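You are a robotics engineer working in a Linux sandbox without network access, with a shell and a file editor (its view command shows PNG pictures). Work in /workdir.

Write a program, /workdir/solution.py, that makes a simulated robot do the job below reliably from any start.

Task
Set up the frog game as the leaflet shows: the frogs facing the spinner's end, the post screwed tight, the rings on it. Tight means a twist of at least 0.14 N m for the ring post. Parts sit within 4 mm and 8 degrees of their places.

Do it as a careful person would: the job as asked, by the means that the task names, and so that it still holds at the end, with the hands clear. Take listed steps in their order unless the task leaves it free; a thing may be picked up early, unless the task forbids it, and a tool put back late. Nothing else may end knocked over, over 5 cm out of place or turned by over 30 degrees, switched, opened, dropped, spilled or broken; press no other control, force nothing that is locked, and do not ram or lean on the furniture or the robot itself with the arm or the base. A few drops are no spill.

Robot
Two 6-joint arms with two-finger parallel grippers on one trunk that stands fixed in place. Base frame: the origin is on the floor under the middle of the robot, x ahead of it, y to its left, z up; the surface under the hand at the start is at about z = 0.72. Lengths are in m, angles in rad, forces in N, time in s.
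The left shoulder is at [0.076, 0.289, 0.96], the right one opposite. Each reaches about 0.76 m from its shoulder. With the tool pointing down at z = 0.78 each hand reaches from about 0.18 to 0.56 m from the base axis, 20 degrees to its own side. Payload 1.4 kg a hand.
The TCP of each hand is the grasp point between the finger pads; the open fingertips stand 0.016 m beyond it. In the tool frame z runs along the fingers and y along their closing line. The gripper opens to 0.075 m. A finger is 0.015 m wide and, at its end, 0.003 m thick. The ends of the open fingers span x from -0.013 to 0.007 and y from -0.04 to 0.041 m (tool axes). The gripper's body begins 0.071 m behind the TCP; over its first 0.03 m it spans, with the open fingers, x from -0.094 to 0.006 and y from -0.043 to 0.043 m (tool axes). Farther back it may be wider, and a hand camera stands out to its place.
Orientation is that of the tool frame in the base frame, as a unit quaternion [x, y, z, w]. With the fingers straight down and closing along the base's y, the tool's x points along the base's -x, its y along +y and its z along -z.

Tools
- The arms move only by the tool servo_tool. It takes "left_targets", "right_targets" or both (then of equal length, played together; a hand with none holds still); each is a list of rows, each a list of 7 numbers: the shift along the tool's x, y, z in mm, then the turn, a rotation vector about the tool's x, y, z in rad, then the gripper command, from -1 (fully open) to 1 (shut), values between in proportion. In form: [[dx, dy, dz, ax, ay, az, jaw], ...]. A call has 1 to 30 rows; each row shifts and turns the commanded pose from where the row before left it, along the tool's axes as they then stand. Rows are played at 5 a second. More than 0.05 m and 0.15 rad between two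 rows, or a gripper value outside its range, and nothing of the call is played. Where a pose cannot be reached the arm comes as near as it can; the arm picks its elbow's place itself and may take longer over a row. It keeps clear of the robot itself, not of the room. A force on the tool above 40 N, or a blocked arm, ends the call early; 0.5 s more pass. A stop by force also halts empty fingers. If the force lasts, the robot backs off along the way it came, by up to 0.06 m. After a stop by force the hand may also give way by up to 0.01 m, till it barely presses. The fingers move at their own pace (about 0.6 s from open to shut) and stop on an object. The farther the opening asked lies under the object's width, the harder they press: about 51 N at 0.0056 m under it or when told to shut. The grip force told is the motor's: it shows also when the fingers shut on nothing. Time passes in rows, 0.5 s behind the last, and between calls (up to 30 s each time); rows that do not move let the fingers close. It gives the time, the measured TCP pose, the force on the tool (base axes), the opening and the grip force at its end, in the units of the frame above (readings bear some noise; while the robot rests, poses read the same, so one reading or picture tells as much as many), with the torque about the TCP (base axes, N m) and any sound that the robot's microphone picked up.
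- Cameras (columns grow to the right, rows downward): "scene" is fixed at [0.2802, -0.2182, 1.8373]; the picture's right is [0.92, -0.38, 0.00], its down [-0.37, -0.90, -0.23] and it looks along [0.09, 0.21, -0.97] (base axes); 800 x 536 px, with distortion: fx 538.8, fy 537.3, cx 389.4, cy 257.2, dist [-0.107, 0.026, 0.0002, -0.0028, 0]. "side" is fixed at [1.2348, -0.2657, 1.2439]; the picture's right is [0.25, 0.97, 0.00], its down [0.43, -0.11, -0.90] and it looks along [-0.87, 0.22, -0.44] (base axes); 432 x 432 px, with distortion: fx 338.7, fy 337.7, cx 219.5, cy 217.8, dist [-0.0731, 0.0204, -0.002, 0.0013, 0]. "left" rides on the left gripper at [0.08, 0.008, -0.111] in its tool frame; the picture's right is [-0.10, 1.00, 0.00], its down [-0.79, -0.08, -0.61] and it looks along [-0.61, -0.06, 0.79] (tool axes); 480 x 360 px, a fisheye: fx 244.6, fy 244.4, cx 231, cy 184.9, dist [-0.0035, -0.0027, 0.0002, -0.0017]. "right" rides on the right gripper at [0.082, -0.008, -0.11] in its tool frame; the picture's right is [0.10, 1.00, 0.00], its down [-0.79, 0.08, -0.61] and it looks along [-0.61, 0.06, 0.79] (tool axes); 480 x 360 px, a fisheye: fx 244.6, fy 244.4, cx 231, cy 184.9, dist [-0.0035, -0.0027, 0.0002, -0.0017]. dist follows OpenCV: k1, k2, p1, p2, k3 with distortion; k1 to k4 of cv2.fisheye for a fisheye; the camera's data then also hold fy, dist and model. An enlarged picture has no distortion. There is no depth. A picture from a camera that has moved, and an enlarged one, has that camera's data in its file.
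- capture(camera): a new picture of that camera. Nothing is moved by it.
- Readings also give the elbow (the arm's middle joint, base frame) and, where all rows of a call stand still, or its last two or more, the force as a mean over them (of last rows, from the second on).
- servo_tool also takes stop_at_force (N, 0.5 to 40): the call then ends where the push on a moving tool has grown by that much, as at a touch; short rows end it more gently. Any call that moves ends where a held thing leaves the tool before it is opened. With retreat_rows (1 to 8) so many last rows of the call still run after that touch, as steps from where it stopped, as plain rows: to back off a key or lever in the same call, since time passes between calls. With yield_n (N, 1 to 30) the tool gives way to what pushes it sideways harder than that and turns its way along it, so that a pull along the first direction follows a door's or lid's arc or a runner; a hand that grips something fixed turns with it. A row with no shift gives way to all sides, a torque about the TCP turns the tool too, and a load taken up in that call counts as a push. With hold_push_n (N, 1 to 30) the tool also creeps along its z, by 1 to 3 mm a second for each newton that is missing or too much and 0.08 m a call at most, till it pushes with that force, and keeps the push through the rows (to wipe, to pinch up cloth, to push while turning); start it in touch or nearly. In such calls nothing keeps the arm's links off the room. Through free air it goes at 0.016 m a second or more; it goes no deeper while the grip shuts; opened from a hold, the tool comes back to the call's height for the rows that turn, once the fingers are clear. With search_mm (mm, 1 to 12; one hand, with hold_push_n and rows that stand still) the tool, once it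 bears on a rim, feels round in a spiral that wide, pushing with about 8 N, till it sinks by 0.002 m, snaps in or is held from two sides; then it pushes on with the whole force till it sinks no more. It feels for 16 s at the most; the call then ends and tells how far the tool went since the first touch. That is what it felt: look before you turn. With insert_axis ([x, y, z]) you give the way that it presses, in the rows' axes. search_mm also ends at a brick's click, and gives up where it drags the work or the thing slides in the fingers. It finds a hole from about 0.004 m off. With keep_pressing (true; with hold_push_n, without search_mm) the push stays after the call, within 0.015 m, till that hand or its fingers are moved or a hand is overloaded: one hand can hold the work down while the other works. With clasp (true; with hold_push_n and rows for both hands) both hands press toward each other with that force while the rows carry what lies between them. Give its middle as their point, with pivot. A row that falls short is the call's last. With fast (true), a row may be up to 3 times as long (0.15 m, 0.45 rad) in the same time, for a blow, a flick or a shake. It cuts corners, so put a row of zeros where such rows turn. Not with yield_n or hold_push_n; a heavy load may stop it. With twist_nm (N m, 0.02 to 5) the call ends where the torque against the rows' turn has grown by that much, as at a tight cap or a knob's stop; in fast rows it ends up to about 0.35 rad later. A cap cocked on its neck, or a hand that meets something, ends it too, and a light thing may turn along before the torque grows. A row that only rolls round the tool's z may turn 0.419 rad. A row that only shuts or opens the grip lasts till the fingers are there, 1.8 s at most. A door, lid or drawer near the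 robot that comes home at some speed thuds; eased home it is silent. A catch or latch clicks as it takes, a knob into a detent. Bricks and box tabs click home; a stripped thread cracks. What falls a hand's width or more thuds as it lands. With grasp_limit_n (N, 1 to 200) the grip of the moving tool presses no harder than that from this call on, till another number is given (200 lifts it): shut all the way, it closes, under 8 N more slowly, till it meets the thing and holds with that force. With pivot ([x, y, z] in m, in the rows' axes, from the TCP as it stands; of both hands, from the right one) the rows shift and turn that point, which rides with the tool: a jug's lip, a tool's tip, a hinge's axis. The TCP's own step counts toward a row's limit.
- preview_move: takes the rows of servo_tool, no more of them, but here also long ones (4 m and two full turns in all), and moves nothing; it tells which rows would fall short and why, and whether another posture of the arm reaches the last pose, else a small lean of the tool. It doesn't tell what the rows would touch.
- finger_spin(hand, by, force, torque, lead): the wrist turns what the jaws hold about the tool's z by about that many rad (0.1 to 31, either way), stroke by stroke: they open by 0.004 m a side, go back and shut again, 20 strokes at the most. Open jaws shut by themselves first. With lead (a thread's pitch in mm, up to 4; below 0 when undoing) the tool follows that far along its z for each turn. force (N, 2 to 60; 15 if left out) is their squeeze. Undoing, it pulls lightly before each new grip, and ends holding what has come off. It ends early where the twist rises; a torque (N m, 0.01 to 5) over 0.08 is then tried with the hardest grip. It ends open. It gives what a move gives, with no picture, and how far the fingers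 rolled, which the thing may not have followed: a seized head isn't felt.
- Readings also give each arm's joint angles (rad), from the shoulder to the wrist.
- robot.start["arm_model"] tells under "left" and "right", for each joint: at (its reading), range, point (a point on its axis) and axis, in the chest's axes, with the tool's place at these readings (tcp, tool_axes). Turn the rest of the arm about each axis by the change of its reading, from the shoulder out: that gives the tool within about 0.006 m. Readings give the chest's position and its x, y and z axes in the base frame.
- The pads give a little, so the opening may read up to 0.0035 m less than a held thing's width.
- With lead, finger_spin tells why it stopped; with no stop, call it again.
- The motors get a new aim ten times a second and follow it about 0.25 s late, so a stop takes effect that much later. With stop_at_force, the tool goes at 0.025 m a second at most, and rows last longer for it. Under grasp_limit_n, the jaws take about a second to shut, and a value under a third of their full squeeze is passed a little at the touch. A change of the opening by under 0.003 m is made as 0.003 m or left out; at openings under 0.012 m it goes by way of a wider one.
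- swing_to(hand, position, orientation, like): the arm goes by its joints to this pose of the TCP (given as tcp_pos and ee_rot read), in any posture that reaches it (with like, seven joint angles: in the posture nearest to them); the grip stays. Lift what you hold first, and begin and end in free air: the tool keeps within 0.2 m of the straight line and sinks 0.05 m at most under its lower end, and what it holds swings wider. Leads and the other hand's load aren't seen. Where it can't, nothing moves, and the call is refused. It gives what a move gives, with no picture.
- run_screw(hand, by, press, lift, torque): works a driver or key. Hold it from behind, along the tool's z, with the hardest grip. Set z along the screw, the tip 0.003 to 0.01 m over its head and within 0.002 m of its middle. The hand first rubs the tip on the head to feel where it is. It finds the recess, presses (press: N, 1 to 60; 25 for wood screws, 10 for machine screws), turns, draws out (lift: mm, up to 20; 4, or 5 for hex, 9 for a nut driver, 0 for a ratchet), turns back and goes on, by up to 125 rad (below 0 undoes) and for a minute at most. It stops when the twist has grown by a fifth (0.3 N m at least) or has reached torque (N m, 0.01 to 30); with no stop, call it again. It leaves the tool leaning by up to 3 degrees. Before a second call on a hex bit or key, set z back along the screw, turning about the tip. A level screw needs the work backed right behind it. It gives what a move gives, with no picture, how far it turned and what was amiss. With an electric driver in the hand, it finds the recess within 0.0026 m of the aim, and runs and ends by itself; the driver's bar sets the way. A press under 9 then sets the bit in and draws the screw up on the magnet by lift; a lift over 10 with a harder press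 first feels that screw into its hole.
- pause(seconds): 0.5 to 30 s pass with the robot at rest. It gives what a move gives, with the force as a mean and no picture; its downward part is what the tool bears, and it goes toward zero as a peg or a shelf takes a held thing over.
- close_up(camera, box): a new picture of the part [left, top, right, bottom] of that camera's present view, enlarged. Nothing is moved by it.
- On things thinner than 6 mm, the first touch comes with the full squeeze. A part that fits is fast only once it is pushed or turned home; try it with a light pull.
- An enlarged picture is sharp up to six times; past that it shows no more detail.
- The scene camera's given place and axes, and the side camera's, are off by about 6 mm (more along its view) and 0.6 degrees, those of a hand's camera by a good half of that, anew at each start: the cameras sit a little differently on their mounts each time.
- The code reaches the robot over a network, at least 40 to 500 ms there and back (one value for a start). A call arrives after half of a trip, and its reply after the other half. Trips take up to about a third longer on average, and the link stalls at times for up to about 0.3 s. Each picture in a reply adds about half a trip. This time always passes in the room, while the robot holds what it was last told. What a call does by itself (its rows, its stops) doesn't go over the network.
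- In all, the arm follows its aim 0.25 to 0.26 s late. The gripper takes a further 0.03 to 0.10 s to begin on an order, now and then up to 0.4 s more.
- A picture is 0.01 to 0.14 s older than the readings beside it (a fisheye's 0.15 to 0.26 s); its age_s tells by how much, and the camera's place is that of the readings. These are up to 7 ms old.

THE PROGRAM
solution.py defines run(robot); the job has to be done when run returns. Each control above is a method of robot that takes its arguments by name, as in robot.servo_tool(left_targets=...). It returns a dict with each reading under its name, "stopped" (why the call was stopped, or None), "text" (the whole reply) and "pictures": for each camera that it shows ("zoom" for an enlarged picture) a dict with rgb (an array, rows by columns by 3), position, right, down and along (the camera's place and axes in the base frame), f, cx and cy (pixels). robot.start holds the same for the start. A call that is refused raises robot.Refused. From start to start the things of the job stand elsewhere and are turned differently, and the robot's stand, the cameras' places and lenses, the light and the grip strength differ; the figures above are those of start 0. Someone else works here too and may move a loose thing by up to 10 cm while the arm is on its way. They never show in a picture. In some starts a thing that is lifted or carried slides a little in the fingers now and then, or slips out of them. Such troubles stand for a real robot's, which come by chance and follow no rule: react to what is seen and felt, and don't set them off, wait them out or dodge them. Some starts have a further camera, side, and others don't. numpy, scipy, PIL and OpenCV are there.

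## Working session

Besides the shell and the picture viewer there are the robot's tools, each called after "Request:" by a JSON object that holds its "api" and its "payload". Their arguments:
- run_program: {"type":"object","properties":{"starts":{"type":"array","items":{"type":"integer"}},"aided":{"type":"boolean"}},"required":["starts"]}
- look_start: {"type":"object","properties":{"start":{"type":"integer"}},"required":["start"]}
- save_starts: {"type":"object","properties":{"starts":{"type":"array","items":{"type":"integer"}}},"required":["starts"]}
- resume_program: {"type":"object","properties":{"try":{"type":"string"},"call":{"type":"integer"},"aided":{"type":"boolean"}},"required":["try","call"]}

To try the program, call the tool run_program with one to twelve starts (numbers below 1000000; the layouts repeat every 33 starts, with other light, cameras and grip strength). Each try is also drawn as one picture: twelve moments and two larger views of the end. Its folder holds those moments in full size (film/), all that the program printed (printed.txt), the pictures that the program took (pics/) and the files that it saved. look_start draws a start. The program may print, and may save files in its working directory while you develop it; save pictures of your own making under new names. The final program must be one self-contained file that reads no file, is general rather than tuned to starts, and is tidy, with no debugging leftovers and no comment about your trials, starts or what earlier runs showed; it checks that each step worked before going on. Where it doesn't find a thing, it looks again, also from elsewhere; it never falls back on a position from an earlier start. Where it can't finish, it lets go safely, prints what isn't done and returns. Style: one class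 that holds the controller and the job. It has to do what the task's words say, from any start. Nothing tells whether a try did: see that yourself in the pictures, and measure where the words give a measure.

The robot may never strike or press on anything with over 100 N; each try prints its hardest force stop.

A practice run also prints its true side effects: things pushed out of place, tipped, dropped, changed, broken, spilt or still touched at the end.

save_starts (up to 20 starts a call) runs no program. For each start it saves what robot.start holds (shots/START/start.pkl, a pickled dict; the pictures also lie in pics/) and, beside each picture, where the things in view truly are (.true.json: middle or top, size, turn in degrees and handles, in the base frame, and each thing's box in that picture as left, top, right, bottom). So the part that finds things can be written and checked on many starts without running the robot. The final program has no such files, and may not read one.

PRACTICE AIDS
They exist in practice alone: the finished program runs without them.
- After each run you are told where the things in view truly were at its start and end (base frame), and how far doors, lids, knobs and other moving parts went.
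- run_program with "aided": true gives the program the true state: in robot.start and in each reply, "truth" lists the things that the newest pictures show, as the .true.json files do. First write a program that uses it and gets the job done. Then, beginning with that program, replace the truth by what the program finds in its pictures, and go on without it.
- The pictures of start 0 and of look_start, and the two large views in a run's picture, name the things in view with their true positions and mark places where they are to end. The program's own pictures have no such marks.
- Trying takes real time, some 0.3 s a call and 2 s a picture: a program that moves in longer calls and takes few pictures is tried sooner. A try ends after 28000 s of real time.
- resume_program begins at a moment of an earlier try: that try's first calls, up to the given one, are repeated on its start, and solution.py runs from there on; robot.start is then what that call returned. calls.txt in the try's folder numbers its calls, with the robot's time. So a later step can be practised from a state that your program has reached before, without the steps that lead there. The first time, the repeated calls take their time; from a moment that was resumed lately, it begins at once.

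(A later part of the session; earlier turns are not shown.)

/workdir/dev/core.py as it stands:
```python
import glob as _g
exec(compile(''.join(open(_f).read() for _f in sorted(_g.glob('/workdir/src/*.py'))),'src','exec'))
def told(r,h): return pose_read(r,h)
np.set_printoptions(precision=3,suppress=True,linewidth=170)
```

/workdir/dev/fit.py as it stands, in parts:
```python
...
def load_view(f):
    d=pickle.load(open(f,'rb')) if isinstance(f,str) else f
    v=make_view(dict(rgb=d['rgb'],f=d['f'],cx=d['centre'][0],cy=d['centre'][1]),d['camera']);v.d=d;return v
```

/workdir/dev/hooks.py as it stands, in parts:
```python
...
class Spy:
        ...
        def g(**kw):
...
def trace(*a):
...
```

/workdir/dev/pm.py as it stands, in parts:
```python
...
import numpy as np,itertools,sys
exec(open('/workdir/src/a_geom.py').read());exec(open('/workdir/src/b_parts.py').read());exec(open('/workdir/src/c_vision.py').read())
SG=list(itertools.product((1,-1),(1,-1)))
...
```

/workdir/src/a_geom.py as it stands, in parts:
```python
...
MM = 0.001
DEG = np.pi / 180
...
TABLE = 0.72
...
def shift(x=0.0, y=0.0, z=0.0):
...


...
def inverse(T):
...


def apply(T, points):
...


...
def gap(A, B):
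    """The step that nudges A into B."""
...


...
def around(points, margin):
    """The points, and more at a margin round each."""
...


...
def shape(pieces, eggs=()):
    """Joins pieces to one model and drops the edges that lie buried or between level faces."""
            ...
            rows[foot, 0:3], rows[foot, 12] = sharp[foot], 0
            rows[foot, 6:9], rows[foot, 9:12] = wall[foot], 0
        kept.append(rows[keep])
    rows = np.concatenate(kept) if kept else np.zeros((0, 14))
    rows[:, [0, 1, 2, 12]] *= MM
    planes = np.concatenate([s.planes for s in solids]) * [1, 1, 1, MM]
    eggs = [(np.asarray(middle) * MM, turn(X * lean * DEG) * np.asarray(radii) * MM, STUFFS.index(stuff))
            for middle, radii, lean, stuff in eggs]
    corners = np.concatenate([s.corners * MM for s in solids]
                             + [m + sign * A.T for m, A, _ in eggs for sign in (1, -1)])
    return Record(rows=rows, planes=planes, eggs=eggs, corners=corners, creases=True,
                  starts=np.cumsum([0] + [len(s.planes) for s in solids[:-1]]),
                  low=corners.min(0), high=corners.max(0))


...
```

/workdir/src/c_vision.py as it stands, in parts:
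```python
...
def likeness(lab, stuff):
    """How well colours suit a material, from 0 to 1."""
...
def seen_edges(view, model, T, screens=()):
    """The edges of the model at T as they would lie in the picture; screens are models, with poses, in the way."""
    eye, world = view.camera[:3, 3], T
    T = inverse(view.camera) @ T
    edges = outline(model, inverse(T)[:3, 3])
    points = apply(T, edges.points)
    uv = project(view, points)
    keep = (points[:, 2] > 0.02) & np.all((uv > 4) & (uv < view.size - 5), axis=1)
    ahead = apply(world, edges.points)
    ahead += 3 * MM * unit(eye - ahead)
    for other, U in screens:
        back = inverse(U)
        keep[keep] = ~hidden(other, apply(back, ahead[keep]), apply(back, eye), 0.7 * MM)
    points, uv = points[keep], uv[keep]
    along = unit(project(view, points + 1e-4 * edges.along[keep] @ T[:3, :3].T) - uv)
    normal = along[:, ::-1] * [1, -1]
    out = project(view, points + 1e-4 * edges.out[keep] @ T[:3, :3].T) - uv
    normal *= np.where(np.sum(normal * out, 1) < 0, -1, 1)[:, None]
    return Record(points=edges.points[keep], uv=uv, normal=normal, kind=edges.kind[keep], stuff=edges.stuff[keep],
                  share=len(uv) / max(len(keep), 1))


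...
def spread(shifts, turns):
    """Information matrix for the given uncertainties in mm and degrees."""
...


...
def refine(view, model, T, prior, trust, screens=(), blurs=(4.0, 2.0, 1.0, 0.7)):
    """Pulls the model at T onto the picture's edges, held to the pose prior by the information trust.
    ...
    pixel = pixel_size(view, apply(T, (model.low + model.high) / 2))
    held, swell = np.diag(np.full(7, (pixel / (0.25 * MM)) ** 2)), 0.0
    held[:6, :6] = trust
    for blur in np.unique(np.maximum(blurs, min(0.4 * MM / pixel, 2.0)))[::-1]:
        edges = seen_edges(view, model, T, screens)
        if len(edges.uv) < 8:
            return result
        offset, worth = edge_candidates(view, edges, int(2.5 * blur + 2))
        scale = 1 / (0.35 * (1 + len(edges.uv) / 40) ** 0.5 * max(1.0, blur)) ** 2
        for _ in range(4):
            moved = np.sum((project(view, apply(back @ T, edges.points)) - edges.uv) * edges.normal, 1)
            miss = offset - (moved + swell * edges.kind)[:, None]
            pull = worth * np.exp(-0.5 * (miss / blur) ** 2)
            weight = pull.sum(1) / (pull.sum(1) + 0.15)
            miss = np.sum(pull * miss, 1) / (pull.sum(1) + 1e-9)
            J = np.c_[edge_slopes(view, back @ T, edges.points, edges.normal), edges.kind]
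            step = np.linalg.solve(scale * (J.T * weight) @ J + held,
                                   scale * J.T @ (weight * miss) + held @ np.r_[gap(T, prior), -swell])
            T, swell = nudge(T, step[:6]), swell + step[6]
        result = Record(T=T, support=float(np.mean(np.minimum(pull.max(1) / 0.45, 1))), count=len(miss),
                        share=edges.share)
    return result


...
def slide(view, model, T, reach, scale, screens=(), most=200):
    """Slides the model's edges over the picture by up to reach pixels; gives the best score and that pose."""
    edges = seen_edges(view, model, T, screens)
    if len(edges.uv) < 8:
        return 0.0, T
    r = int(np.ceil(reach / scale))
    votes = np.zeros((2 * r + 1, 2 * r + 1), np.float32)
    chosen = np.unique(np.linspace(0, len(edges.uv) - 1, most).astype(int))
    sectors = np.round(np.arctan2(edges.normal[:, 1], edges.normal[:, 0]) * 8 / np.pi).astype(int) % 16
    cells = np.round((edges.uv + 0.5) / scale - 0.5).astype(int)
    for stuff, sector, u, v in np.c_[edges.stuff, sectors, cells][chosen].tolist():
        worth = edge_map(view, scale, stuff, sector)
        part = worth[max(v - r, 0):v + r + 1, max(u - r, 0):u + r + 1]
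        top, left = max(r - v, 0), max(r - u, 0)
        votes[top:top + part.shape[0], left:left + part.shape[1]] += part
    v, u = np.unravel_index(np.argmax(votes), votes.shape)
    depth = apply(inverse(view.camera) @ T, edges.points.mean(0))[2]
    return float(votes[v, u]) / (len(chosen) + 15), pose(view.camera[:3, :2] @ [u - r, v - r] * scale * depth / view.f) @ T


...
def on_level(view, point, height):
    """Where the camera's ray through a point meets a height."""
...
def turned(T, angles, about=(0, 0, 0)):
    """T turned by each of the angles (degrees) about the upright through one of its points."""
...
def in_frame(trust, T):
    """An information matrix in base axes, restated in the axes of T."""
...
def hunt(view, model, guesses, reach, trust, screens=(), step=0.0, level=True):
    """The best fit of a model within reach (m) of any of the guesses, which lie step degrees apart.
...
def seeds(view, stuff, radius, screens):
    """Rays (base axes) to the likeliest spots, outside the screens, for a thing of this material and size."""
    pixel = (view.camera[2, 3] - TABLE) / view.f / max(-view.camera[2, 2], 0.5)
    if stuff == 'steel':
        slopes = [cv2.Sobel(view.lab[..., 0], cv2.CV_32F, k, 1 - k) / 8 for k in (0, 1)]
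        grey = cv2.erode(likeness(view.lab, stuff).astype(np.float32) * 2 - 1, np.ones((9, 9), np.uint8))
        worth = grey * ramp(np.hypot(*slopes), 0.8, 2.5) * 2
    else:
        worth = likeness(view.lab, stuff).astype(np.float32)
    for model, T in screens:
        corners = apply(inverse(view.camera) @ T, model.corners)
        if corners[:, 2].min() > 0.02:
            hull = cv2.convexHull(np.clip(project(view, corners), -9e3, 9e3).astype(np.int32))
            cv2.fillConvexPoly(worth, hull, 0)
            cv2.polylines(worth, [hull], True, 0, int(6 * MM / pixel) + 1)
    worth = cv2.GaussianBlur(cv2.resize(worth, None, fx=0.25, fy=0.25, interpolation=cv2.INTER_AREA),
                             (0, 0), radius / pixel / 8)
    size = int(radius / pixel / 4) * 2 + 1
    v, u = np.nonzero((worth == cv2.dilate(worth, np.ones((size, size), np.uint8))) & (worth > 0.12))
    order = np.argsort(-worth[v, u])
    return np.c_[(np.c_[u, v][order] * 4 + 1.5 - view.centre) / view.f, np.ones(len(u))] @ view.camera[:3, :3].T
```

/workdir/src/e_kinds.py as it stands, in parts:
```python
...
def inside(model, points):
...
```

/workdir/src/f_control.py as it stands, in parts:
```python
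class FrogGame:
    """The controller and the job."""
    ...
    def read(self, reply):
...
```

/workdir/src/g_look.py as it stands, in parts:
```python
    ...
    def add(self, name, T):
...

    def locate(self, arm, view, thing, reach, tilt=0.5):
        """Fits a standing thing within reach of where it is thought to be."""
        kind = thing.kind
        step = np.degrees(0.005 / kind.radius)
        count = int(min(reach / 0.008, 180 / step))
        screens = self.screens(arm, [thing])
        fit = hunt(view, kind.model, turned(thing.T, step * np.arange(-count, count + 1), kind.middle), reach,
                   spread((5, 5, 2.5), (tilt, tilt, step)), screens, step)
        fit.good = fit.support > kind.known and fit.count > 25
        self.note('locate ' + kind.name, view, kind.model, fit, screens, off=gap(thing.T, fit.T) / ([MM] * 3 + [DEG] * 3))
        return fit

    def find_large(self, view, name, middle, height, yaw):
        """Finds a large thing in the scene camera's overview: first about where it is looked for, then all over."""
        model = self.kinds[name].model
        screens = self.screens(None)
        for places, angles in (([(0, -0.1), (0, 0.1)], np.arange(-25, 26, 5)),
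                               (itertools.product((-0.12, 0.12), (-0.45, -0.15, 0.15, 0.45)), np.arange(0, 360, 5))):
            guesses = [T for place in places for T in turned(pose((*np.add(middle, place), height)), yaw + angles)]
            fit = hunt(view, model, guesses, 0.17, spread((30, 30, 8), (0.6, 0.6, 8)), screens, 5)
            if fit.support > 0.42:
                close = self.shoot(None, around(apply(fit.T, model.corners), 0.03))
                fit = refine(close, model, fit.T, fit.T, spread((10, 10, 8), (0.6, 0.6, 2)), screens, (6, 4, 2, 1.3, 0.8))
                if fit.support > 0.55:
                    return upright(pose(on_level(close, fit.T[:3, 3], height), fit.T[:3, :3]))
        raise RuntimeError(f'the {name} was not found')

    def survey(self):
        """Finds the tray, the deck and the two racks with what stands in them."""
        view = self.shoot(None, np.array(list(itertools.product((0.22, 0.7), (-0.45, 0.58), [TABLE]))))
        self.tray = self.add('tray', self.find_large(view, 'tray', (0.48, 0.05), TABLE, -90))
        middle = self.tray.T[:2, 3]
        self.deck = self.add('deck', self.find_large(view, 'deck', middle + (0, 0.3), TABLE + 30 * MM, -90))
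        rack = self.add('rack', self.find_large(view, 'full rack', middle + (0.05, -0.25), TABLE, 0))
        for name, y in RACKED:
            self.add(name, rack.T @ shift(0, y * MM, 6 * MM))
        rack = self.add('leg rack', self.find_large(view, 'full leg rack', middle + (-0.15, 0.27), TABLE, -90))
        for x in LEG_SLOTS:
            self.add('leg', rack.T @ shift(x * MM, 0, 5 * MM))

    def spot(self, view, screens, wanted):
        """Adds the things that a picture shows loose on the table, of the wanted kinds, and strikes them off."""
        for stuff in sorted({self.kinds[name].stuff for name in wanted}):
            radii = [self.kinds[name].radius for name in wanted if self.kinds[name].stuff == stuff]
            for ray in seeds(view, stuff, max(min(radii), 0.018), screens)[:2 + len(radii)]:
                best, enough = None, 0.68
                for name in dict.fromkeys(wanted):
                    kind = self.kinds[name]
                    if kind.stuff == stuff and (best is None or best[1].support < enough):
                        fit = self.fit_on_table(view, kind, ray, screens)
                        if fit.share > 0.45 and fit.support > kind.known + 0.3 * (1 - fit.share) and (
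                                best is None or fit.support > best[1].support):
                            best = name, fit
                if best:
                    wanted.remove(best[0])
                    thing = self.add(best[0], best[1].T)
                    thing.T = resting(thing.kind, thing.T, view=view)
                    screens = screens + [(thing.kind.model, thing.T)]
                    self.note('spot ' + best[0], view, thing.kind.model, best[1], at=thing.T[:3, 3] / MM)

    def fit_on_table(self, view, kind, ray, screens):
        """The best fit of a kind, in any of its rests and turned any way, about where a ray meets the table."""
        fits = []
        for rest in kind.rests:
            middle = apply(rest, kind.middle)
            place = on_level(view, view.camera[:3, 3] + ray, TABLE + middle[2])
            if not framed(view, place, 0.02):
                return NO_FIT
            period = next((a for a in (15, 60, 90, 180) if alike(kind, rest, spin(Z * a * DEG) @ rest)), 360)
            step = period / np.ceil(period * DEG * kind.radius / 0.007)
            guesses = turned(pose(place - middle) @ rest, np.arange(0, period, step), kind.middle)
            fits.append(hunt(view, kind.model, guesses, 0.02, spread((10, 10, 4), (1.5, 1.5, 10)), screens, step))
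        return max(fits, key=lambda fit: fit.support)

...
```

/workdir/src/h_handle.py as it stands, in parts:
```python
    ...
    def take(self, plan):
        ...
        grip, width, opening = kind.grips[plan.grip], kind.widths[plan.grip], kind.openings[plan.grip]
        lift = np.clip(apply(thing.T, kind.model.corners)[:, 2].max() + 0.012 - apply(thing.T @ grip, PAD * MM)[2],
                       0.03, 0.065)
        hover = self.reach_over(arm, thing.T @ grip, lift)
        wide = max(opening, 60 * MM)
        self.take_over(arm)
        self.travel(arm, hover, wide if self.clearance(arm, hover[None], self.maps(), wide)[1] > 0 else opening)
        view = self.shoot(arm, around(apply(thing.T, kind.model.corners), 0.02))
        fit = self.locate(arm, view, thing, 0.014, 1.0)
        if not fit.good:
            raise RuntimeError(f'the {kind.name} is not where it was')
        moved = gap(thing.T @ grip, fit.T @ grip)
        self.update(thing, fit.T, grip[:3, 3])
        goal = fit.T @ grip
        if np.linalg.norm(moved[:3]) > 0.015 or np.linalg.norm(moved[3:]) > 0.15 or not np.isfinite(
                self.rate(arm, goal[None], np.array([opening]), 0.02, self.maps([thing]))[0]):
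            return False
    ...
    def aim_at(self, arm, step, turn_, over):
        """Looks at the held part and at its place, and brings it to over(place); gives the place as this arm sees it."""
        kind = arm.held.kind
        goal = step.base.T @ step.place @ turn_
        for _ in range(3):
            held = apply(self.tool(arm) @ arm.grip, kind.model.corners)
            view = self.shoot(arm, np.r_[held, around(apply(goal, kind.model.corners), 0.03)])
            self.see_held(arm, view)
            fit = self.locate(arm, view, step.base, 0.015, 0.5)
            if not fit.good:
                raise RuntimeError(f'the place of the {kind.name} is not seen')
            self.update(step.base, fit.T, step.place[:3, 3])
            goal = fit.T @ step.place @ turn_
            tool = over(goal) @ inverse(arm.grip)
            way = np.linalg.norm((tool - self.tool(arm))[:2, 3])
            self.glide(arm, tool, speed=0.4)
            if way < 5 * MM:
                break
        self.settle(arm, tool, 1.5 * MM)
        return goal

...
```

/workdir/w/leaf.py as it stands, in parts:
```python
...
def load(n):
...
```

```bash
cd /workdir && (python3 w/small.py 0 1 2 3 4 5 > /tmp/a0.txt & python3 w/small.py 6 7 8 9 10 11 > /tmp/a1.txt; wait; cat /tmp/a0.txt /tmp/a1.txt) && python3 - <<'E'
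def sub(f,a,b,n=1):
    s=open(f).read();assert s.count(a)>=1,(f,a);open(f,'w').write(s.replace(a,b) if n==0 else s.replace(a,b,n))
f='src/c_vision.py'
sub(f,'''    return Record(points=edges.points[keep], uv=uv, normal=normal, kind=edges.kind[keep], stuff=edges.stuff[keep],
                  share=len(uv) / max(len(keep), 1))''','''    ways = ((normal @ [1, 1j]) ** 2)[:, None] ** np.arange(4)
    weight = np.maximum((ways @ (ways.conj().sum(0) * (1, 1.5, 1, 0.5))).real / 4 + 6, 6) ** -0.7
    return Record(points=edges.points[keep], uv=uv, normal=normal, kind=edges.kind[keep], stuff=edges.stuff[keep],
                  weight=weight / max(weight.sum(), 1e-9), share=len(uv) / max(len(keep), 1))''')
sub(f,'''    """The edges of the model at T as they would lie in the picture; screens are models, with poses, in the way."""''',
'''    """The edges of the model at T as they would lie in the picture; screens are models, with poses, in the way.

    Samples weigh the more, the fewer others run the same way.
    """''')
sub(f,"support=float(np.mean(np.minimum(pull.max(1) / 0.45, 1)))","support=float(edges.weight @ np.minimum(pull.max(1) / 0.45, 1))")
sub(f,"(1 + len(edges.uv) / 40)","(1 + len(edges.uv) / 20)")
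sub(f,'''    for stuff, sector, u, v in np.c_[edges.stuff, sectors, cells][chosen].tolist():''','''    weights = edges.weight[chosen] / edges.weight[chosen].mean()
    for weight, (stuff, sector, u, v) in zip(weights.tolist(), np.c_[edges.stuff, sectors, cells][chosen].tolist()):''')
sub(f,"left:left + part.shape[1]] += part","left:left + part.shape[1]] += weight * part")
f='src/g_look.py'
s=open(f).read();i=s.index('    def locate(');j=s.index('    def find_large')
s=s[:i]+'''    def locate(self, arm, view, thing, reach):
        """Fits a standing thing: where it is thought to be or, if that suits less well, within reach of there."""
        kind = thing.kind
        screens = self.screens(arm, [thing])
        height, tilt = (0.8, 0.3) if thing.placed else (1.5, 0.8)
        step = np.degrees(0.005 / kind.radius)
        trust = spread((3, 3, height), (tilt, tilt, step / 2))
        fit = refine(view, kind.model, thing.T, thing.T, in_frame(trust, thing.T), screens, (6, 4, 2.5, 1.4, 0.8))
        if fit.support < 0.88:
            count = int(min(reach / 0.008, 180 / step))
            guesses = turned(thing.T, step * np.arange(-count, count + 1), kind.middle)
            moved = hunt(view, kind.model, guesses, reach, trust, screens, step)
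            fit = moved if moved.support > fit.support + 0.02 else fit
        fit.good = fit.support > kind.known and fit.count > 25
        self.note('locate ' + kind.name, view, kind.model, fit, screens, off=gap(thing.T, fit.T) / ([MM] * 3 + [DEG] * 3))
        return fit

'''+s[j:]
s=s.replace("self.find_large(view, 'tray', (0.48, 0.05), TABLE, -90)","self.find_large(view, 'tray', (0.48, 0.05), TABLE + 2 * MM, -90)")
open(f,'w').write(s)
f='src/h_handle.py'
sub(f,"self.locate(arm, view, thing, 0.014, 1.0)","self.locate(arm, view, thing, 0.014)")
sub(f,"self.locate(arm, view, step.base, 0.015, 0.5)","self.locate(arm, view, step.base, 0.015)")
sub(f,"around(apply(goal, kind.model.corners), 0.03)","around(apply(goal, kind.model.corners), max(0.03, 0.1 - kind.radius))")
E
cat > w/reloc.py <<'E'
import sys,time,re;sys.path[:0]=['dev','w']
from fit import *
class R:pass
r=R();r.start=pickle.load(open('shots/0/start.pkl','rb'));g=FrogGame(r)
np.set_printoptions(precision=1)
for run in sys.argv[1:]:
  T0=None
  for l in open(f'runs/{run}/trace.txt'):
    m=re.match(r'\[(\d+) \d+s\] locate (.*?) sup',l)
    if not m:continue
    v=load_view(f'runs/{run}/v{int(m[1]):04d}.pkl');d=v.d;g.things=[];[g.add(n,T) for n,T in d['things']]
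    arm=min(g.arms,key=lambda a:np.linalg.norm(d['arms'][a.hand][0][:3,3]-v.camera[:3,3]));arm.width=d['arms'][arm.hand][1];g.tool=lambda a:d['arms'][a.hand][0]
    th=min([t for t in g.things if t.kind.name==m[2]],key=lambda t:np.linalg.norm((t.T-d['T'])[:3,3]))
    if m[2]=='tray':
        T0=th.T if T0 is None else T0;th.T=T0
    else:th.T=shift(z=-0.002)@th.T
    g.note=lambda tag,v,m,f,s,off:print(l.split('sup')[0],l.split('sup')[1].strip()[:70],'->',f'{f.support:.2f}',off,end=' ')
    t0=time.time();g.locate(arm,v,th,0.015);print(round(time.time()-t0,1))
E
python3 w/reloc.py 023_start0 025_start0;(python3 w/small.py 0 1 2 3 4 5 > /tmp/a0.txt & python3 w/small.py 6 7 8 9 10 11 > /tmp/a1.txt; wait; cat /tmp/a0.txt /tmp/a1.txt)
```

```text
0 4.1 small 0.83 ring 0.86 small 0.76 spinn 0.81 post 0.85 large 0.86 ring 0.86 ['ring', 'ring']
1 4.8 small 0.82 large 0.85 small 0.85 ring 0.86 ring 0.86 ring 0.88 spinn 0.76 post 0.91 ['ring']
2 1.7 spinn 0.81 ring 0.95 ring 0.95 ring 0.92 ring 0.92 post 0.90 small 0.86 ['small frog', 'large frog']
3 3.9 small 0.84 small 0.86 ring 0.89 ring 0.85 post 0.95(0.7) ring 0.97(0.9) spinn 0.78 large 0.86 ['ring']
4 4.3 large 0.81 ring 0.80 ring 0.74 ring 0.84 small 0.80 ring 0.84 spinn 0.76 post 0.88 small 0.82 []
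5 3.4 ring 0.91 ring 0.92 large 0.90 small 0.82 small 0.79 ring 0.92 spinn 0.89(0.8) post 0.88(0.8) ['ring']
6 4.3 large 0.88 small 0.89 post 0.93 ring 0.93 ring 0.92 ring 0.91(0.8) spinn 0.83 small 0.88 ['ring']
7 4.4 large 0.86 ring 0.76 small 0.80 small 0.85 ring 0.81 ring 0.85 ring 0.84 post 0.89 spinn 0.73 []
8 5.4 small 0.84 ring 0.81 ring 0.82 large 0.88 small 0.82 spinn 0.80 ring 0.89 post 0.87 ['ring']
9 5.2 small 0.82 ring 0.87 spinn 0.72 small 0.79 ring 0.87 post 0.85 ring 0.90 large 0.81 ['ring']
10 4.8 small 0.76 ring 0.86 spinn 0.84 large 0.82 small 0.93 ring 0.88 ring 0.88 post 0.81 ['ring']
11 2.8 large 0.71 ring 0.80 post 0.99 small 0.77 small 0.83 ring 0.88 ring 0.86 ring 0.84 spinn 0.76 []
[37 84s] locate divider  =0.90 n=153 sh=1.00 off=[-18.16  -1.9    7.47   0.02   0.64   0.12] -> 0.94 [ 0.7 -1.4 -0.9 -0.1 -0.1 -0. ] 0.1
[39 86s] locate divider  =0.90 n=184 sh=1.00 off=[14.9  -0.28 -0.5  -0.93  0.68 -0.1 ] -> 0.86 [16.   0.   0.8 -0.6  0.6 -0.1] 0.1
[41 89s] locate divider  =0.90 n=184 sh=1.00 off=[ 0.61 -1.63 -2.69 -0.59 -0.13 -0.15] -> 0.91 [ 0.7 -1.5 -0.7 -0.4 -0.2 -0.2] 0.0
[47 98s] locate tray  =0.91 n=561 sh=0.60 off=[-1.18  0.34 -0.08  0.17  0.17 -0.08] -> 0.90 [-1.2  0.3 -0.1  0.2  0.2 -0.1] 0.1
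[57 114s] locate tray  =0.88 n=566 sh=0.61 off=[ 0.78  0.62 -0.17  0.21  0.12 -0.21] -> 0.88 [-0.4  0.9 -0.2  0.2  0.1 -0.2] 0.1
[68 132s] locate tray  =0.89 n=571 sh=0.61 off=[ 0.49 -0.13 -0.25  0.07  0.14  0.04] -> 0.89 [ 0.1  0.8 -0.2  0.1  0.1 -0.2] 0.1
[78 148s] locate tray  =0.89 n=566 sh=0.61 off=[-0.26  0.49 -0.22  0.2   0.13 -0.07] -> 0.89 [-0.1  1.3 -0.2  0.2  0.1 -0.2] 0.1
[89 166s] locate tray  =0.90 n=565 sh=0.60 off=[-0.37 -0.32 -0.11  0.14  0.17  0.  ] -> 0.90 [-0.5  1.  -0.1  0.1  0.2 -0.2] 0.1
[100 183s] locate tray  =0.88 n=567 sh=0.61 off=[ 0.4   0.4  -0.13  0.2   0.18 -0.05] -> 0.88 [-0.   1.3 -0.1  0.2  0.2 -0.2] 0.1
[111 201s] locate tray  =0.90 n=572 sh=0.61 off=[ 0.4  -0.21 -0.32  0.14  0.1  -0.  ] -> 0.90 [ 0.4  1.1 -0.3  0.1  0.1 -0.2] 0.1
[121 217s] locate tray  =0.90 n=564 sh=0.61 off=[ 0.06  0.16 -0.07  0.2   0.07 -0.03] -> 0.90 [ 0.5  1.3 -0.1  0.2  0.1 -0.2] 0.1
[37 88s] locate divider  =0.91 n=184 sh=1.00 off=[ 0.16 -1.48 -2.62 -0.28  0.29 -0.07] -> 0.93 [ 0.5 -1.5 -1.3 -0.3 -0.2 -0.1] 0.0
[43 97s] locate tray  =0.90 n=534 sh=0.58 off=[-0.88  0.53  0.12  0.23  0.09 -0.1 ] -> 0.90 [-0.9  0.5  0.1  0.2  0.1 -0.1] 0.1
[55 119s] locate tray  =0.90 n=562 sh=0.60 off=[ 0.68  0.43 -0.3   0.15  0.13 -0.14] -> 0.89 [-0.2  0.9 -0.3  0.1  0.1 -0.2] 0.1
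[66 138s] locate tray  =0.88 n=540 sh=0.58 off=[ 0.1   0.27 -0.14  0.18  0.12 -0.06] -> 0.88 [-0.1  1.2 -0.1  0.2  0.1 -0.3] 0.1
[77 157s] locate tray  =0.90 n=583 sh=0.62 off=[-0.25 -0.07 -0.22  0.19  0.2   0.04] -> 0.90 [-0.3  1.1 -0.2  0.2  0.2 -0.2] 0.1
[88 176s] locate divider  =0.93 n=184 sh=1.00 off=[ 1.13 -0.97 -2.4  -0.02  0.05 -0.12] -> 0.92 [ 1.1 -1.  -0.4 -0.   0.1 -0.1] 0.1
[94 185s] locate tray  =0.86 n=546 sh=0.61 off=[-0.   -0.41 -0.34  0.19  0.05  0.08] -> 0.86 [-0.3  0.7 -0.3  0.2  0.  -0.1] 0.5
[106 214s] locate leg  =0.97 n=148 sh=0.77 off=[-1.65 -0.68 -2.81  0.17  0.52  0.26] -> 0.95 [-1.2 -0.7 -0.9  0.1  0.3  0.2] 0.0
[112 224s] locate tray  =0.81 n=145 sh=0.16 off=[-1.63  9.5  -8.62  0.46  0.17  0.65] -> 0.89 [-2.8  1.6  0.  -0.1  0.1 -0. ] 0.1
[114 226s] locate tray  =0.78 n=132 sh=0.14 off=[-0.2  -3.38 -4.4   0.11  0.06 -0.12] -> 0.89 [-2.8  1.9 -0.1 -0.2  0.2  0.1] 0.0
[125 246s] locate tray  =0.90 n=139 sh=0.15 off=[-0.1  -5.65  0.01 -0.36  0.33 -0.3 ] -> 0.96 [-2.1  1.2 -0.2 -0.2  0.2  0.1] 0.0
[127 248s] locate tray  =0.88 n=127 sh=0.14 off=[-1.02  0.17  0.13 -0.38  0.37  0.04] -> 0.89 [-3.1  1.5 -0.1 -0.2  0.1  0.1] 0.0
[138 268s] locate tray  =0.94 n=110 sh=0.12 off=[ 0.71 -0.12  0.71 -0.37  0.4  -0.3 ] -> 0.93 [-2.   1.7  0.2 -0.1  0.1 -0.1] 0.0
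[150 290s] locate tray  =0.71 n=171 sh=0.17 off=[ 0.84  6.2  -6.35  0.22  0.24  0.39] -> 0.84 [-2.1  1.4  0.  -0.2  0.2  0. ] 0.3
[152 292s] locate tray  =0.70 n=134 sh=0.14 off=[ 0.85  1.18 -7.2   0.33  0.19  0.14] -> 0.85 [-1.3  1.1  0.  -0.2  0.3  0. ] 0.3
[166 314s] locate tray  =0.82 n=139 sh=0.15 off=[-2.51 -2.47 -5.    0.12  0.59  0.05] -> 0.89 [-2.4  0.9  0.6 -0.   0.2  0. ] 0.0
[178 345s] locate leg  =0.94 n=163 sh=0.86 off=[-5.2   0.98 -1.11  0.21 -0.28  0.49] -> 0.94 [-4.7  1.   1.1  0.2 -0.4  0.5] 0.0
[187 360s] locate tray  =0.82 n=167 sh=0.19 off=[ 4.08  3.21 -5.49  0.44 -0.09 -1.2 ] -> 0.85 [ 2.   2.7  0.1 -0.1 -0.1 -0.3] 0.3
[189 362s] locate tray  =0.88 n=143 sh=0.16 off=[ 0.13 -6.53  0.64 -0.01 -0.02  0.04] -> 0.88 [ 1.7  3.   0.5  0.1 -0.1 -0.4] 0.1
[191 364s] locate tray  =0.91 n=126 sh=0.14 off=[-0.92 -1.54  1.31 -0.05 -0.15  0.09] -> 0.92 [ 0.7  1.9  0.9  0.1 -0.1 -0.2] 0.0
[203 393s] locate leg  =0.97 n=130 sh=0.68 off=[-1.32 -1.49 -1.06  0.17  0.36  0.18] -> 0.95 [-0.6 -1.5  0.5  0.2  0.2  0.3] 0.0
[209 403s] locate tray  =0.99 n=206 sh=0.24 off=[ 1.53 -1.24  0.77  0.12  0.02  0.54] -> 0.99 [ 2.4  0.4  0.4  0.1 -0.1  0.2] 0.1
[220 422s] locate tray  =0.99 n=181 sh=0.21 off=[ 1.14 -1.03  0.5   0.    0.06 -0.1 ] -> 0.99 [ 3.3 -0.6  0.4  0.  -0.   0.1] 0.1
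[231 441s] locate tray  =0.99 n=171 sh=0.21 off=[-1.87 -0.23 -0.23  0.05 -0.05  0.15] -> 0.99 [ 1.5 -0.8 -0.1  0.  -0.   0.2] 0.1
[242 460s] locate tray  =0.99 n=168 sh=0.20 off=[ 1.7   0.14  0.03  0.02 -0.22 -0.01] -> 0.98 [ 3.2 -0.6  0.1  0.  -0.1  0.2] 0.1
[253 481s] locate leg  =0.95 n=161 sh=0.83 off=[-4.79 -0.13 -5.04 -0.38  0.76  0.2 ] -> 0.93 [-4.7 -1.  -1.5 -0.3  0.7  0.1] 0.1
[262 495s] locate tray  =0.93 n=122 sh=0.13 off=[-3.41  0.56  0.17  0.07 -0.52  0.04] -> 0.94 [-0.2 -0.2 -0.   0.  -0.4  0.2] 0.1
[274 515s] locate tray  =0.96 n=100 sh=0.11 off=[-0.42 -1.52 -1.33 -0.33 -0.24 -0.17] -> 0.96 [-0.8 -1.4 -0.4 -0.  -0.2  0.1] 0.1
0 4.8 small 0.82 ring 0.87 small 0.74 spinn 0.81 post 0.83 large 0.84 ring 0.87 ['ring', 'ring']
1 4.9 small 0.80 large 0.83 small 0.84 ring 0.87 ring 0.85 ring 0.87 spinn 0.78 post 0.89 ['ring']
2 1.8 spinn 0.83 ring 0.94 ring 0.94 ring 0.92 ring 0.92 post 0.89 small 0.85 ['small frog', 'large frog']
3 4.1 small 0.82 small 0.85 ring 0.90 ring 0.85 post 0.95(0.8) ring 0.97(0.9) spinn 0.73 large 0.85 ['ring']
4 3.9 large 0.79 ring 0.80 ring 0.76 ring 0.82 small 0.79 ring 0.83 spinn 0.76 post 0.87 small 0.81 []
5 3.1 ring 0.91 ring 0.92 large 0.88 small 0.82 small 0.79 ring 0.93 spinn 0.89(0.8) post 0.90(0.8) ['ring']
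6 4.4 large 0.86 small 0.88 post 0.92 ring 0.92 ring 0.92 ring 0.91(0.8) spinn 0.75 small 0.86 ['ring']
7 4.6 large 0.84 ring 0.75 small 0.79 small 0.82 ring 0.82 ring 0.85 ring 0.84 post 0.85 spinn 0.73 []
8 5.5 small 0.82 ring 0.81 ring 0.81 large 0.86 small 0.81 spinn 0.79 ring 0.89 post 0.83 ['ring']
9 4.2 small 0.81 ring 0.87 spinn 0.75 small 0.80 ring 0.88 post 0.81 ring 0.91 large 0.80 ['ring']
10 4.8 small 0.80 ring 0.86 spinn 0.84 large 0.81 small 0.91 ring 0.88 ring 0.88 post 0.82 ['ring']
11 2.6 large 0.70 ring 0.79 post 0.99 small 0.76 small 0.81 ring 0.87 ring 0.86 ring 0.85 spinn 0.74 []
```

```bash
cd /workdir && grep spot runs/023_start0/trace.txt; ls runs/022_start3/pics | head -8; python3 w/mont.py /tmp/m.png 2 1 runs/022_start3/pics/*_zoom.png 2>/dev/null; python3 - <<'E'
import glob,subprocess
f=sorted(glob.glob('/workdir/runs/022_start3/pics/*.png'));print(f[:12])
E
```

```text
[8 8s] spot small frog sup=0.69 n=248 sh=1.00 at=[ 416.6  -397.82  720.  ]
[8 8s] spot small frog sup=0.79 n=261 sh=1.00 at=[ 409.93 -182.87  720.  ]
[8 8s] spot ring sup=0.82 n=113 sh=1.00 at=[ 333.01 -258.87  720.  ]
[8 8s] spot ring sup=0.78 n=136 sh=1.00 at=[ 398.27 -282.94  720.  ]
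[8 8s] spot ring sup=0.82 n=109 sh=1.00 at=[ 275.94 -206.1   720.  ]
[8 8s] spot spinner sup=0.77 n=226 sh=1.00 at=[ 341.86 -362.92  730.54]
[10 8s] spot ring sup=0.87 n=149 sh=1.00 at=[ 555.92 -465.58  720.  ]
[12 8s] spot large frog sup=0.85 n=418 sh=1.00 at=[ 629.42 -416.52  720.  ]
[12 8s] spot post sup=0.83 n=209 sh=1.00 at=[ 500.3  -383.15  735.33]
000_left.json
000_left.png
000_right.json
000_right.png
000_scene.json
000_scene.png
000_side.json
000_side.png
['/workdir/runs/022_start3/pics/000_left.png', '/workdir/runs/022_start3/pics/000_right.png', '/workdir/runs/022_start3/pics/000_scene.png', '/workdir/runs/022_start3/pics/000_side.png', '/workdir/runs/022_start3/pics/004_zoom.png', '/workdir/runs/022_start3/pics/005_zoom.png', '/workdir/runs/022_start3/pics/007_zoom.png', '/workdir/runs/022_start3/pics/008_zoom.png', '/workdir/runs/022_start3/pics/010_zoom.png', '/workdir/runs/022_start3/pics/011_zoom.png', '/workdir/runs/022_start3/pics/012_zoom.png', '/workdir/runs/022_start3/pics/014_zoom.png']
```

```bash
cd /workdir && python3 w/mont.py /tmp/m.png 2 1 runs/022_start3/pics/{004,011,012,014}_zoom.png; grep -c "spot ring" runs/012_start*/trace.txt; grep -c "spot ring" runs/012_start*/printed.txt
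```

```text
runs/012_start1/trace.txt:0
runs/012_start10/trace.txt:0
runs/012_start11/trace.txt:0
runs/012_start2/trace.txt:0
runs/012_start3/trace.txt:0
runs/012_start4/trace.txt:0
runs/012_start5/trace.txt:0
runs/012_start6/trace.txt:0
runs/012_start7/trace.txt:0
runs/012_start8/trace.txt:0
runs/012_start9/trace.txt:0
runs/012_start1/printed.txt:0
runs/012_start10/printed.txt:0
runs/012_start11/printed.txt:0
runs/012_start2/printed.txt:0
runs/012_start3/printed.txt:0
runs/012_start4/printed.txt:0
runs/012_start5/printed.txt:0
runs/012_start6/printed.txt:0
runs/012_start7/printed.txt:0
runs/012_start8/printed.txt:0
runs/012_start9/printed.txt:0
```

View /tmp/m.png

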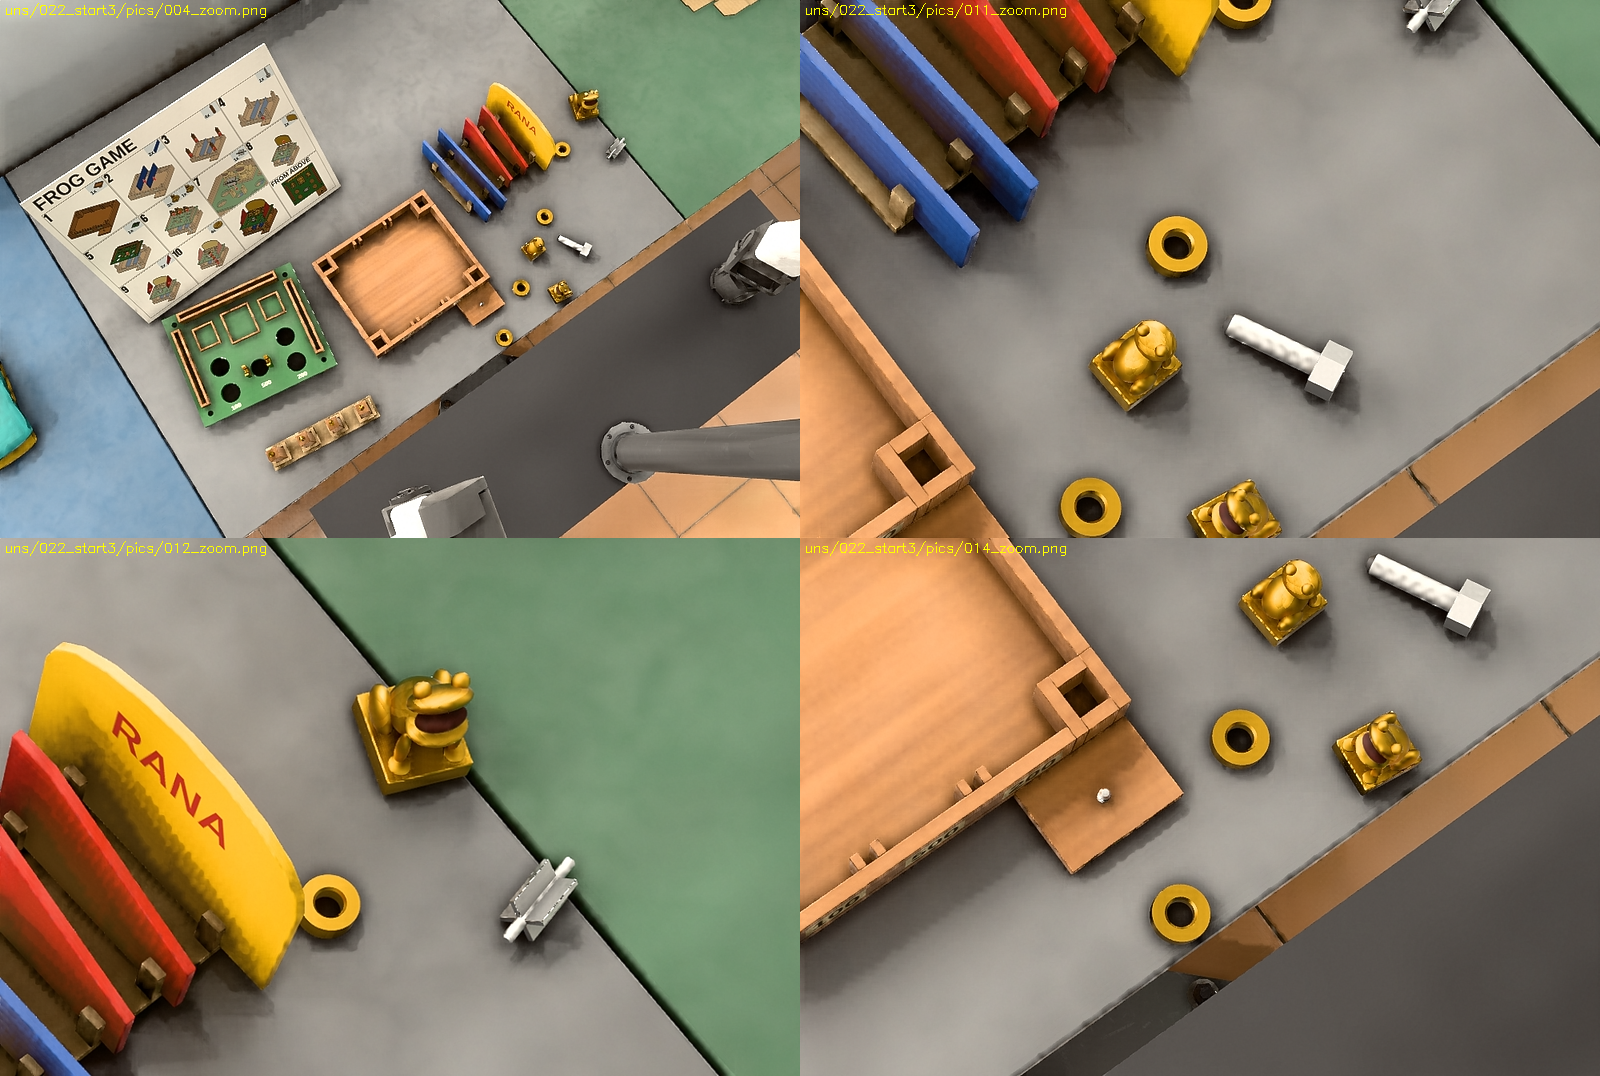

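```bash
cd /workdir && python3 - <<'E'
def sub(f,a,b,n=1):
    s=open(f).read();assert s.count(a)>=1,(f,a);open(f,'w').write(s.replace(a,b) if n==0 else s.replace(a,b,n))
sub('src/a_geom.py','''    corners = np.concatenate([s.corners * MM for s in solids]
                             + [m + sign * A.T for m, A, _ in eggs for sign in (1, -1)])
    return Record(rows=rows, planes=planes, eggs=eggs, corners=corners, creases=True,''','''    hulls = [s.corners * MM for s in solids] + [m + np.r_[A.T, -A.T] for m, A, _ in eggs]
    corners = np.concatenate(hulls)
    return Record(rows=rows, planes=planes, eggs=eggs, hulls=hulls, corners=corners, creases=True,''')
sub('src/c_vision.py','''    for model, T in screens:
        corners = apply(inverse(view.camera) @ T, model.corners)
        if''','''    for corners in (apply(inverse(view.camera) @ T, hull) for model, T in screens for hull in model.hulls):
        if''')
E
(python3 w/small.py 0 1 2 3 4 5 > /tmp/a0.txt & python3 w/small.py 6 7 8 9 10 11 > /tmp/a1.txt; wait; cat /tmp/a0.txt /tmp/a1.txt)
```

```text
0 4.5 small 0.82 ring 0.87 small 0.74 spinn 0.81 post 0.83 large 0.84 ring 0.87 ['ring', 'ring']
1 4.4 small 0.80 large 0.83 small 0.84 ring 0.87 ring 0.85 ring 0.87 spinn 0.78 post 0.89 ['ring']
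2 1.8 spinn 0.83 ring 0.94 ring 0.94 ring 0.92 ring 0.92 post 0.89 small 0.85 ['small frog', 'large frog']
3 4.9 small 0.82 small 0.85 ring 0.90 ring 0.85 post 0.95(0.8) ring 0.97(0.9) spinn 0.73 large 0.85 ['ring']
4 3.9 large 0.79 ring 0.80 ring 0.76 ring 0.82 small 0.79 ring 0.83 spinn 0.76 post 0.87 small 0.81 []
5 3.7 ring 0.91 ring 0.92 large 0.88 small 0.82 small 0.79 ring 0.93 spinn 0.89(0.8) post 0.90(0.8) ['ring']
6 4.2 large 0.86 small 0.88 post 0.92 ring 0.92 ring 0.92 ring 0.91(0.8) spinn 0.75 small 0.86 ['ring']
7 4.4 large 0.84 ring 0.75 small 0.79 small 0.82 ring 0.82 ring 0.85 ring 0.84 post 0.85 spinn 0.73 []
8 5.1 small 0.82 ring 0.81 ring 0.81 large 0.86 small 0.81 spinn 0.79 ring 0.89 post 0.83 ['ring']
9 4.2 small 0.81 ring 0.87 spinn 0.75 small 0.80 ring 0.88 post 0.81 ring 0.91 large 0.80 ['ring']
10 5.0 small 0.80 ring 0.86 spinn 0.84 large 0.81 small 0.91 ring 0.88 ring 0.88 post 0.82 ['ring']
11 3.2 large 0.70 ring 0.79 post 0.99 small 0.76 small 0.81 ring 0.87 ring 0.86 ring 0.85 spinn 0.74 []
```

```bash
cd /workdir && cat > w/spotdbg.py <<'E'
import sys,time;sys.path[:0]=['dev','w']
from fit import *
class R:pass
r=R();r.start=pickle.load(open('shots/3/start.pkl','rb'));g=FrogGame(r)
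v=load_view('runs/022_start3/v0010.pkl');
for n,T in v.d['things']:
    if n!='ring':g.add(n,T)
print([(n,T[:3,3]) for n,T in v.d['things'][-8:]])
g.note=lambda tag,v,m,f,at:print(tag,f.support,at)
for ray in seeds(v,'brass',0.018,g.screens(None)):
    p=on_level(v,v.camera[:3,3]+ray,TABLE);f=g.fit_on_table(v,g.kinds['ring'],ray,g.screens(None));print(p,f.support,f.share)
g.spot(v,g.screens(None),['ring']*2)
E
python3 w/spotdbg.py; for s in 1 5 6 8 9 10; do python3 - <<E
import pickle;V,t=pickle.load(open('/workdir/runs/012_start$s/scene.pkl','rb'));print($s,len(V))
E
done; cat runs/012_start6/printed.txt | head -20
```

```text
[('small frog', array([ 0.315, -0.119,  0.72 ])), ('ring', array([ 0.352, -0.175,  0.72 ])), ('post', array([ 0.251, -0.195,  0.735])), ('large frog', array([ 0.486, -0.377,  0.72 ])), ('ring', array([ 0.439, -0.286,  0.72 ])), ('spinner', array([ 0.381, -0.368,  0.731])), ('small frog', array([ 0.224, -0.109,  0.72 ])), ('ring', array([0.217, 0.023, 0.72 ]))]
[ 0.181 -0.223  0.72 ] 0.0 0.0
[0.216 0.022 0.72 ] 0.7966640519955819 1.0
[ 0.186 -0.118  0.72 ] 0.11783719198699213 0.64
[0.187 0.011 0.72 ] 0.23160606752742693 1.0
[ 0.186 -0.05   0.72 ] 0.1774539162017792 1.0
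[ 0.27  -0.059  0.72 ] 0.8406238352792542 1.0
[0.308 0.069 0.72 ] 0.22759988001702214 0.34459459459459457
[0.31  0.093 0.72 ] 0.21317704835987955 0.47619047619047616
spot ring 0.7966640519955819 [216.525  23.477 720.   ]
1 4
5 4
6 4
8 4
9 4
10 4
```

```bash
cd /workdir && python3 - <<'E'
def sub(f,a,b,n=1):
    s=open(f).read();assert s.count(a)>=1,(f,a);open(f,'w').write(s.replace(a,b) if n==0 else s.replace(a,b,n))
sub('src/c_vision.py','''    worth = cv2.GaussianBlur(cv2.resize(worth, None, fx=0.25, fy=0.25, interpolation=cv2.INTER_AREA),
                             (0, 0), radius / pixel / 8)
''','''    worth = cv2.resize(worth, None, fx=0.25, fy=0.25, interpolation=cv2.INTER_AREA)
    blob, wide = [cv2.GaussianBlur(worth, (0, 0), radius / pixel / k) for k in (8, 2)]
    worth = blob - wide
''')
sub('src/c_vision.py',"worth = likeness(view.lab, stuff).astype(np.float32)\n    for corners","worth = likeness(view.lab, stuff).astype(np.float32) ** 2\n    for corners")
sub('src/c_vision.py',"(worth > 0.12))","(worth > 0.08))")
sub('src/g_look.py',"screens)[:2 + len(radii)]:","screens)[:4 + len(radii)]:")
sub('src/g_look.py','''                if best:
''','''                if best and not self.overlaps(self.kinds[best[0]], best[1].T):
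''')
sub('src/g_look.py','''    def fit_on_table(''','''    def overlaps(self, kind, T):
        """Whether a thing at T would take up the room of one that is known."""
        core = apply(T, kind.middle + 0.6 * (kind.skin - kind.middle))
        return any(inside(model, apply(inverse(U), core)).mean() > 0.15 for model, U in self.screens(None))

    def fit_on_table(''')
E
python3 w/spotdbg.py;(python3 w/small.py 0 1 2 3 4 5 > /tmp/a0.txt & python3 w/small.py 6 7 8 9 10 11 > /tmp/a1.txt; wait; cat /tmp/a0.txt /tmp/a1.txt)
```

```text
[('small frog', array([ 0.315, -0.119,  0.72 ])), ('ring', array([ 0.352, -0.175,  0.72 ])), ('post', array([ 0.251, -0.195,  0.735])), ('large frog', array([ 0.486, -0.377,  0.72 ])), ('ring', array([ 0.439, -0.286,  0.72 ])), ('spinner', array([ 0.381, -0.368,  0.731])), ('small frog', array([ 0.224, -0.109,  0.72 ])), ('ring', array([0.217, 0.023, 0.72 ]))]
[ 0.27  -0.059  0.72 ] 0.8406238352792542 1.0
[0.216 0.022 0.72 ] 0.7966640519955819 1.0
[ 0.181 -0.223  0.72 ] 0.0 0.0
[ 0.186 -0.191  0.72 ] 0.21352276190457342 0.8523489932885906
[ 0.187 -0.121  0.72 ] 0.11663930827969181 0.64
[ 0.186 -0.05   0.72 ] 0.1774539162017792 1.0
spot ring 0.8406238352792542 [270.785 -56.656 720.   ]
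spot ring 0.7966640519955819 [216.525  23.477 720.   ]
0 5.8 small 0.82 ring 0.87 small 0.74 spinn 0.80 post 0.83 large 0.84 ring 0.88 ['ring', 'ring']
1 6.0 large 0.81(0.6) small 0.80 small 0.84 ring 0.87 ring 0.87 ring 0.85 spinn 0.78 post 0.89 ['ring']
2 1.8 spinn 0.83 ring 0.94 ring 0.94 ring 0.92 ring 0.92 post 0.89 small 0.85 ['small frog', 'large frog']
3 5.4 small 0.82 ring 0.90 ring 0.85 small 0.85 post 0.95(0.8) ring 0.97(0.9) spinn 0.73 large 0.85 ['ring']
4 4.9 large 0.79 ring 0.80 ring 0.82 ring 0.76 small 0.79 ring 0.83 spinn 0.76 post 0.87 small 0.81 []
5 3.9 ring 0.91 ring 0.92 large 0.88 small 0.82 small 0.79 ring 0.93 spinn 0.89(0.8) post 0.90(0.8) ['ring']
6 4.5 small 0.88 large 0.86 post 0.92 ring 0.92 ring 0.92 ring 0.91(0.8) spinn 0.75 small 0.86 ['ring']
7 5.7 large 0.84 ring 0.75 small 0.82 small 0.79 ring 0.82 ring 0.85 ring 0.84 post 0.85 spinn 0.73 []
8 5.9 small 0.82 ring 0.81 ring 0.81 small 0.81 large 0.86 spinn 0.78 ring 0.89 post 0.83 ['ring']
9 4.7 ring 0.87 small 0.81 spinn 0.75 ring 0.88 small 0.79 post 0.81 ring 0.91 large 0.80 ['ring']
10 4.1 small 0.80 ring 0.86 spinn 0.84 small 0.91 large 0.81 ring 0.88 ring 0.88 post 0.82 ['ring']
11 3.6 large 0.70 ring 0.79 post 0.99 small 0.76 small 0.81 ring 0.87 ring 0.86 ring 0.85 spinn 0.74 []
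```

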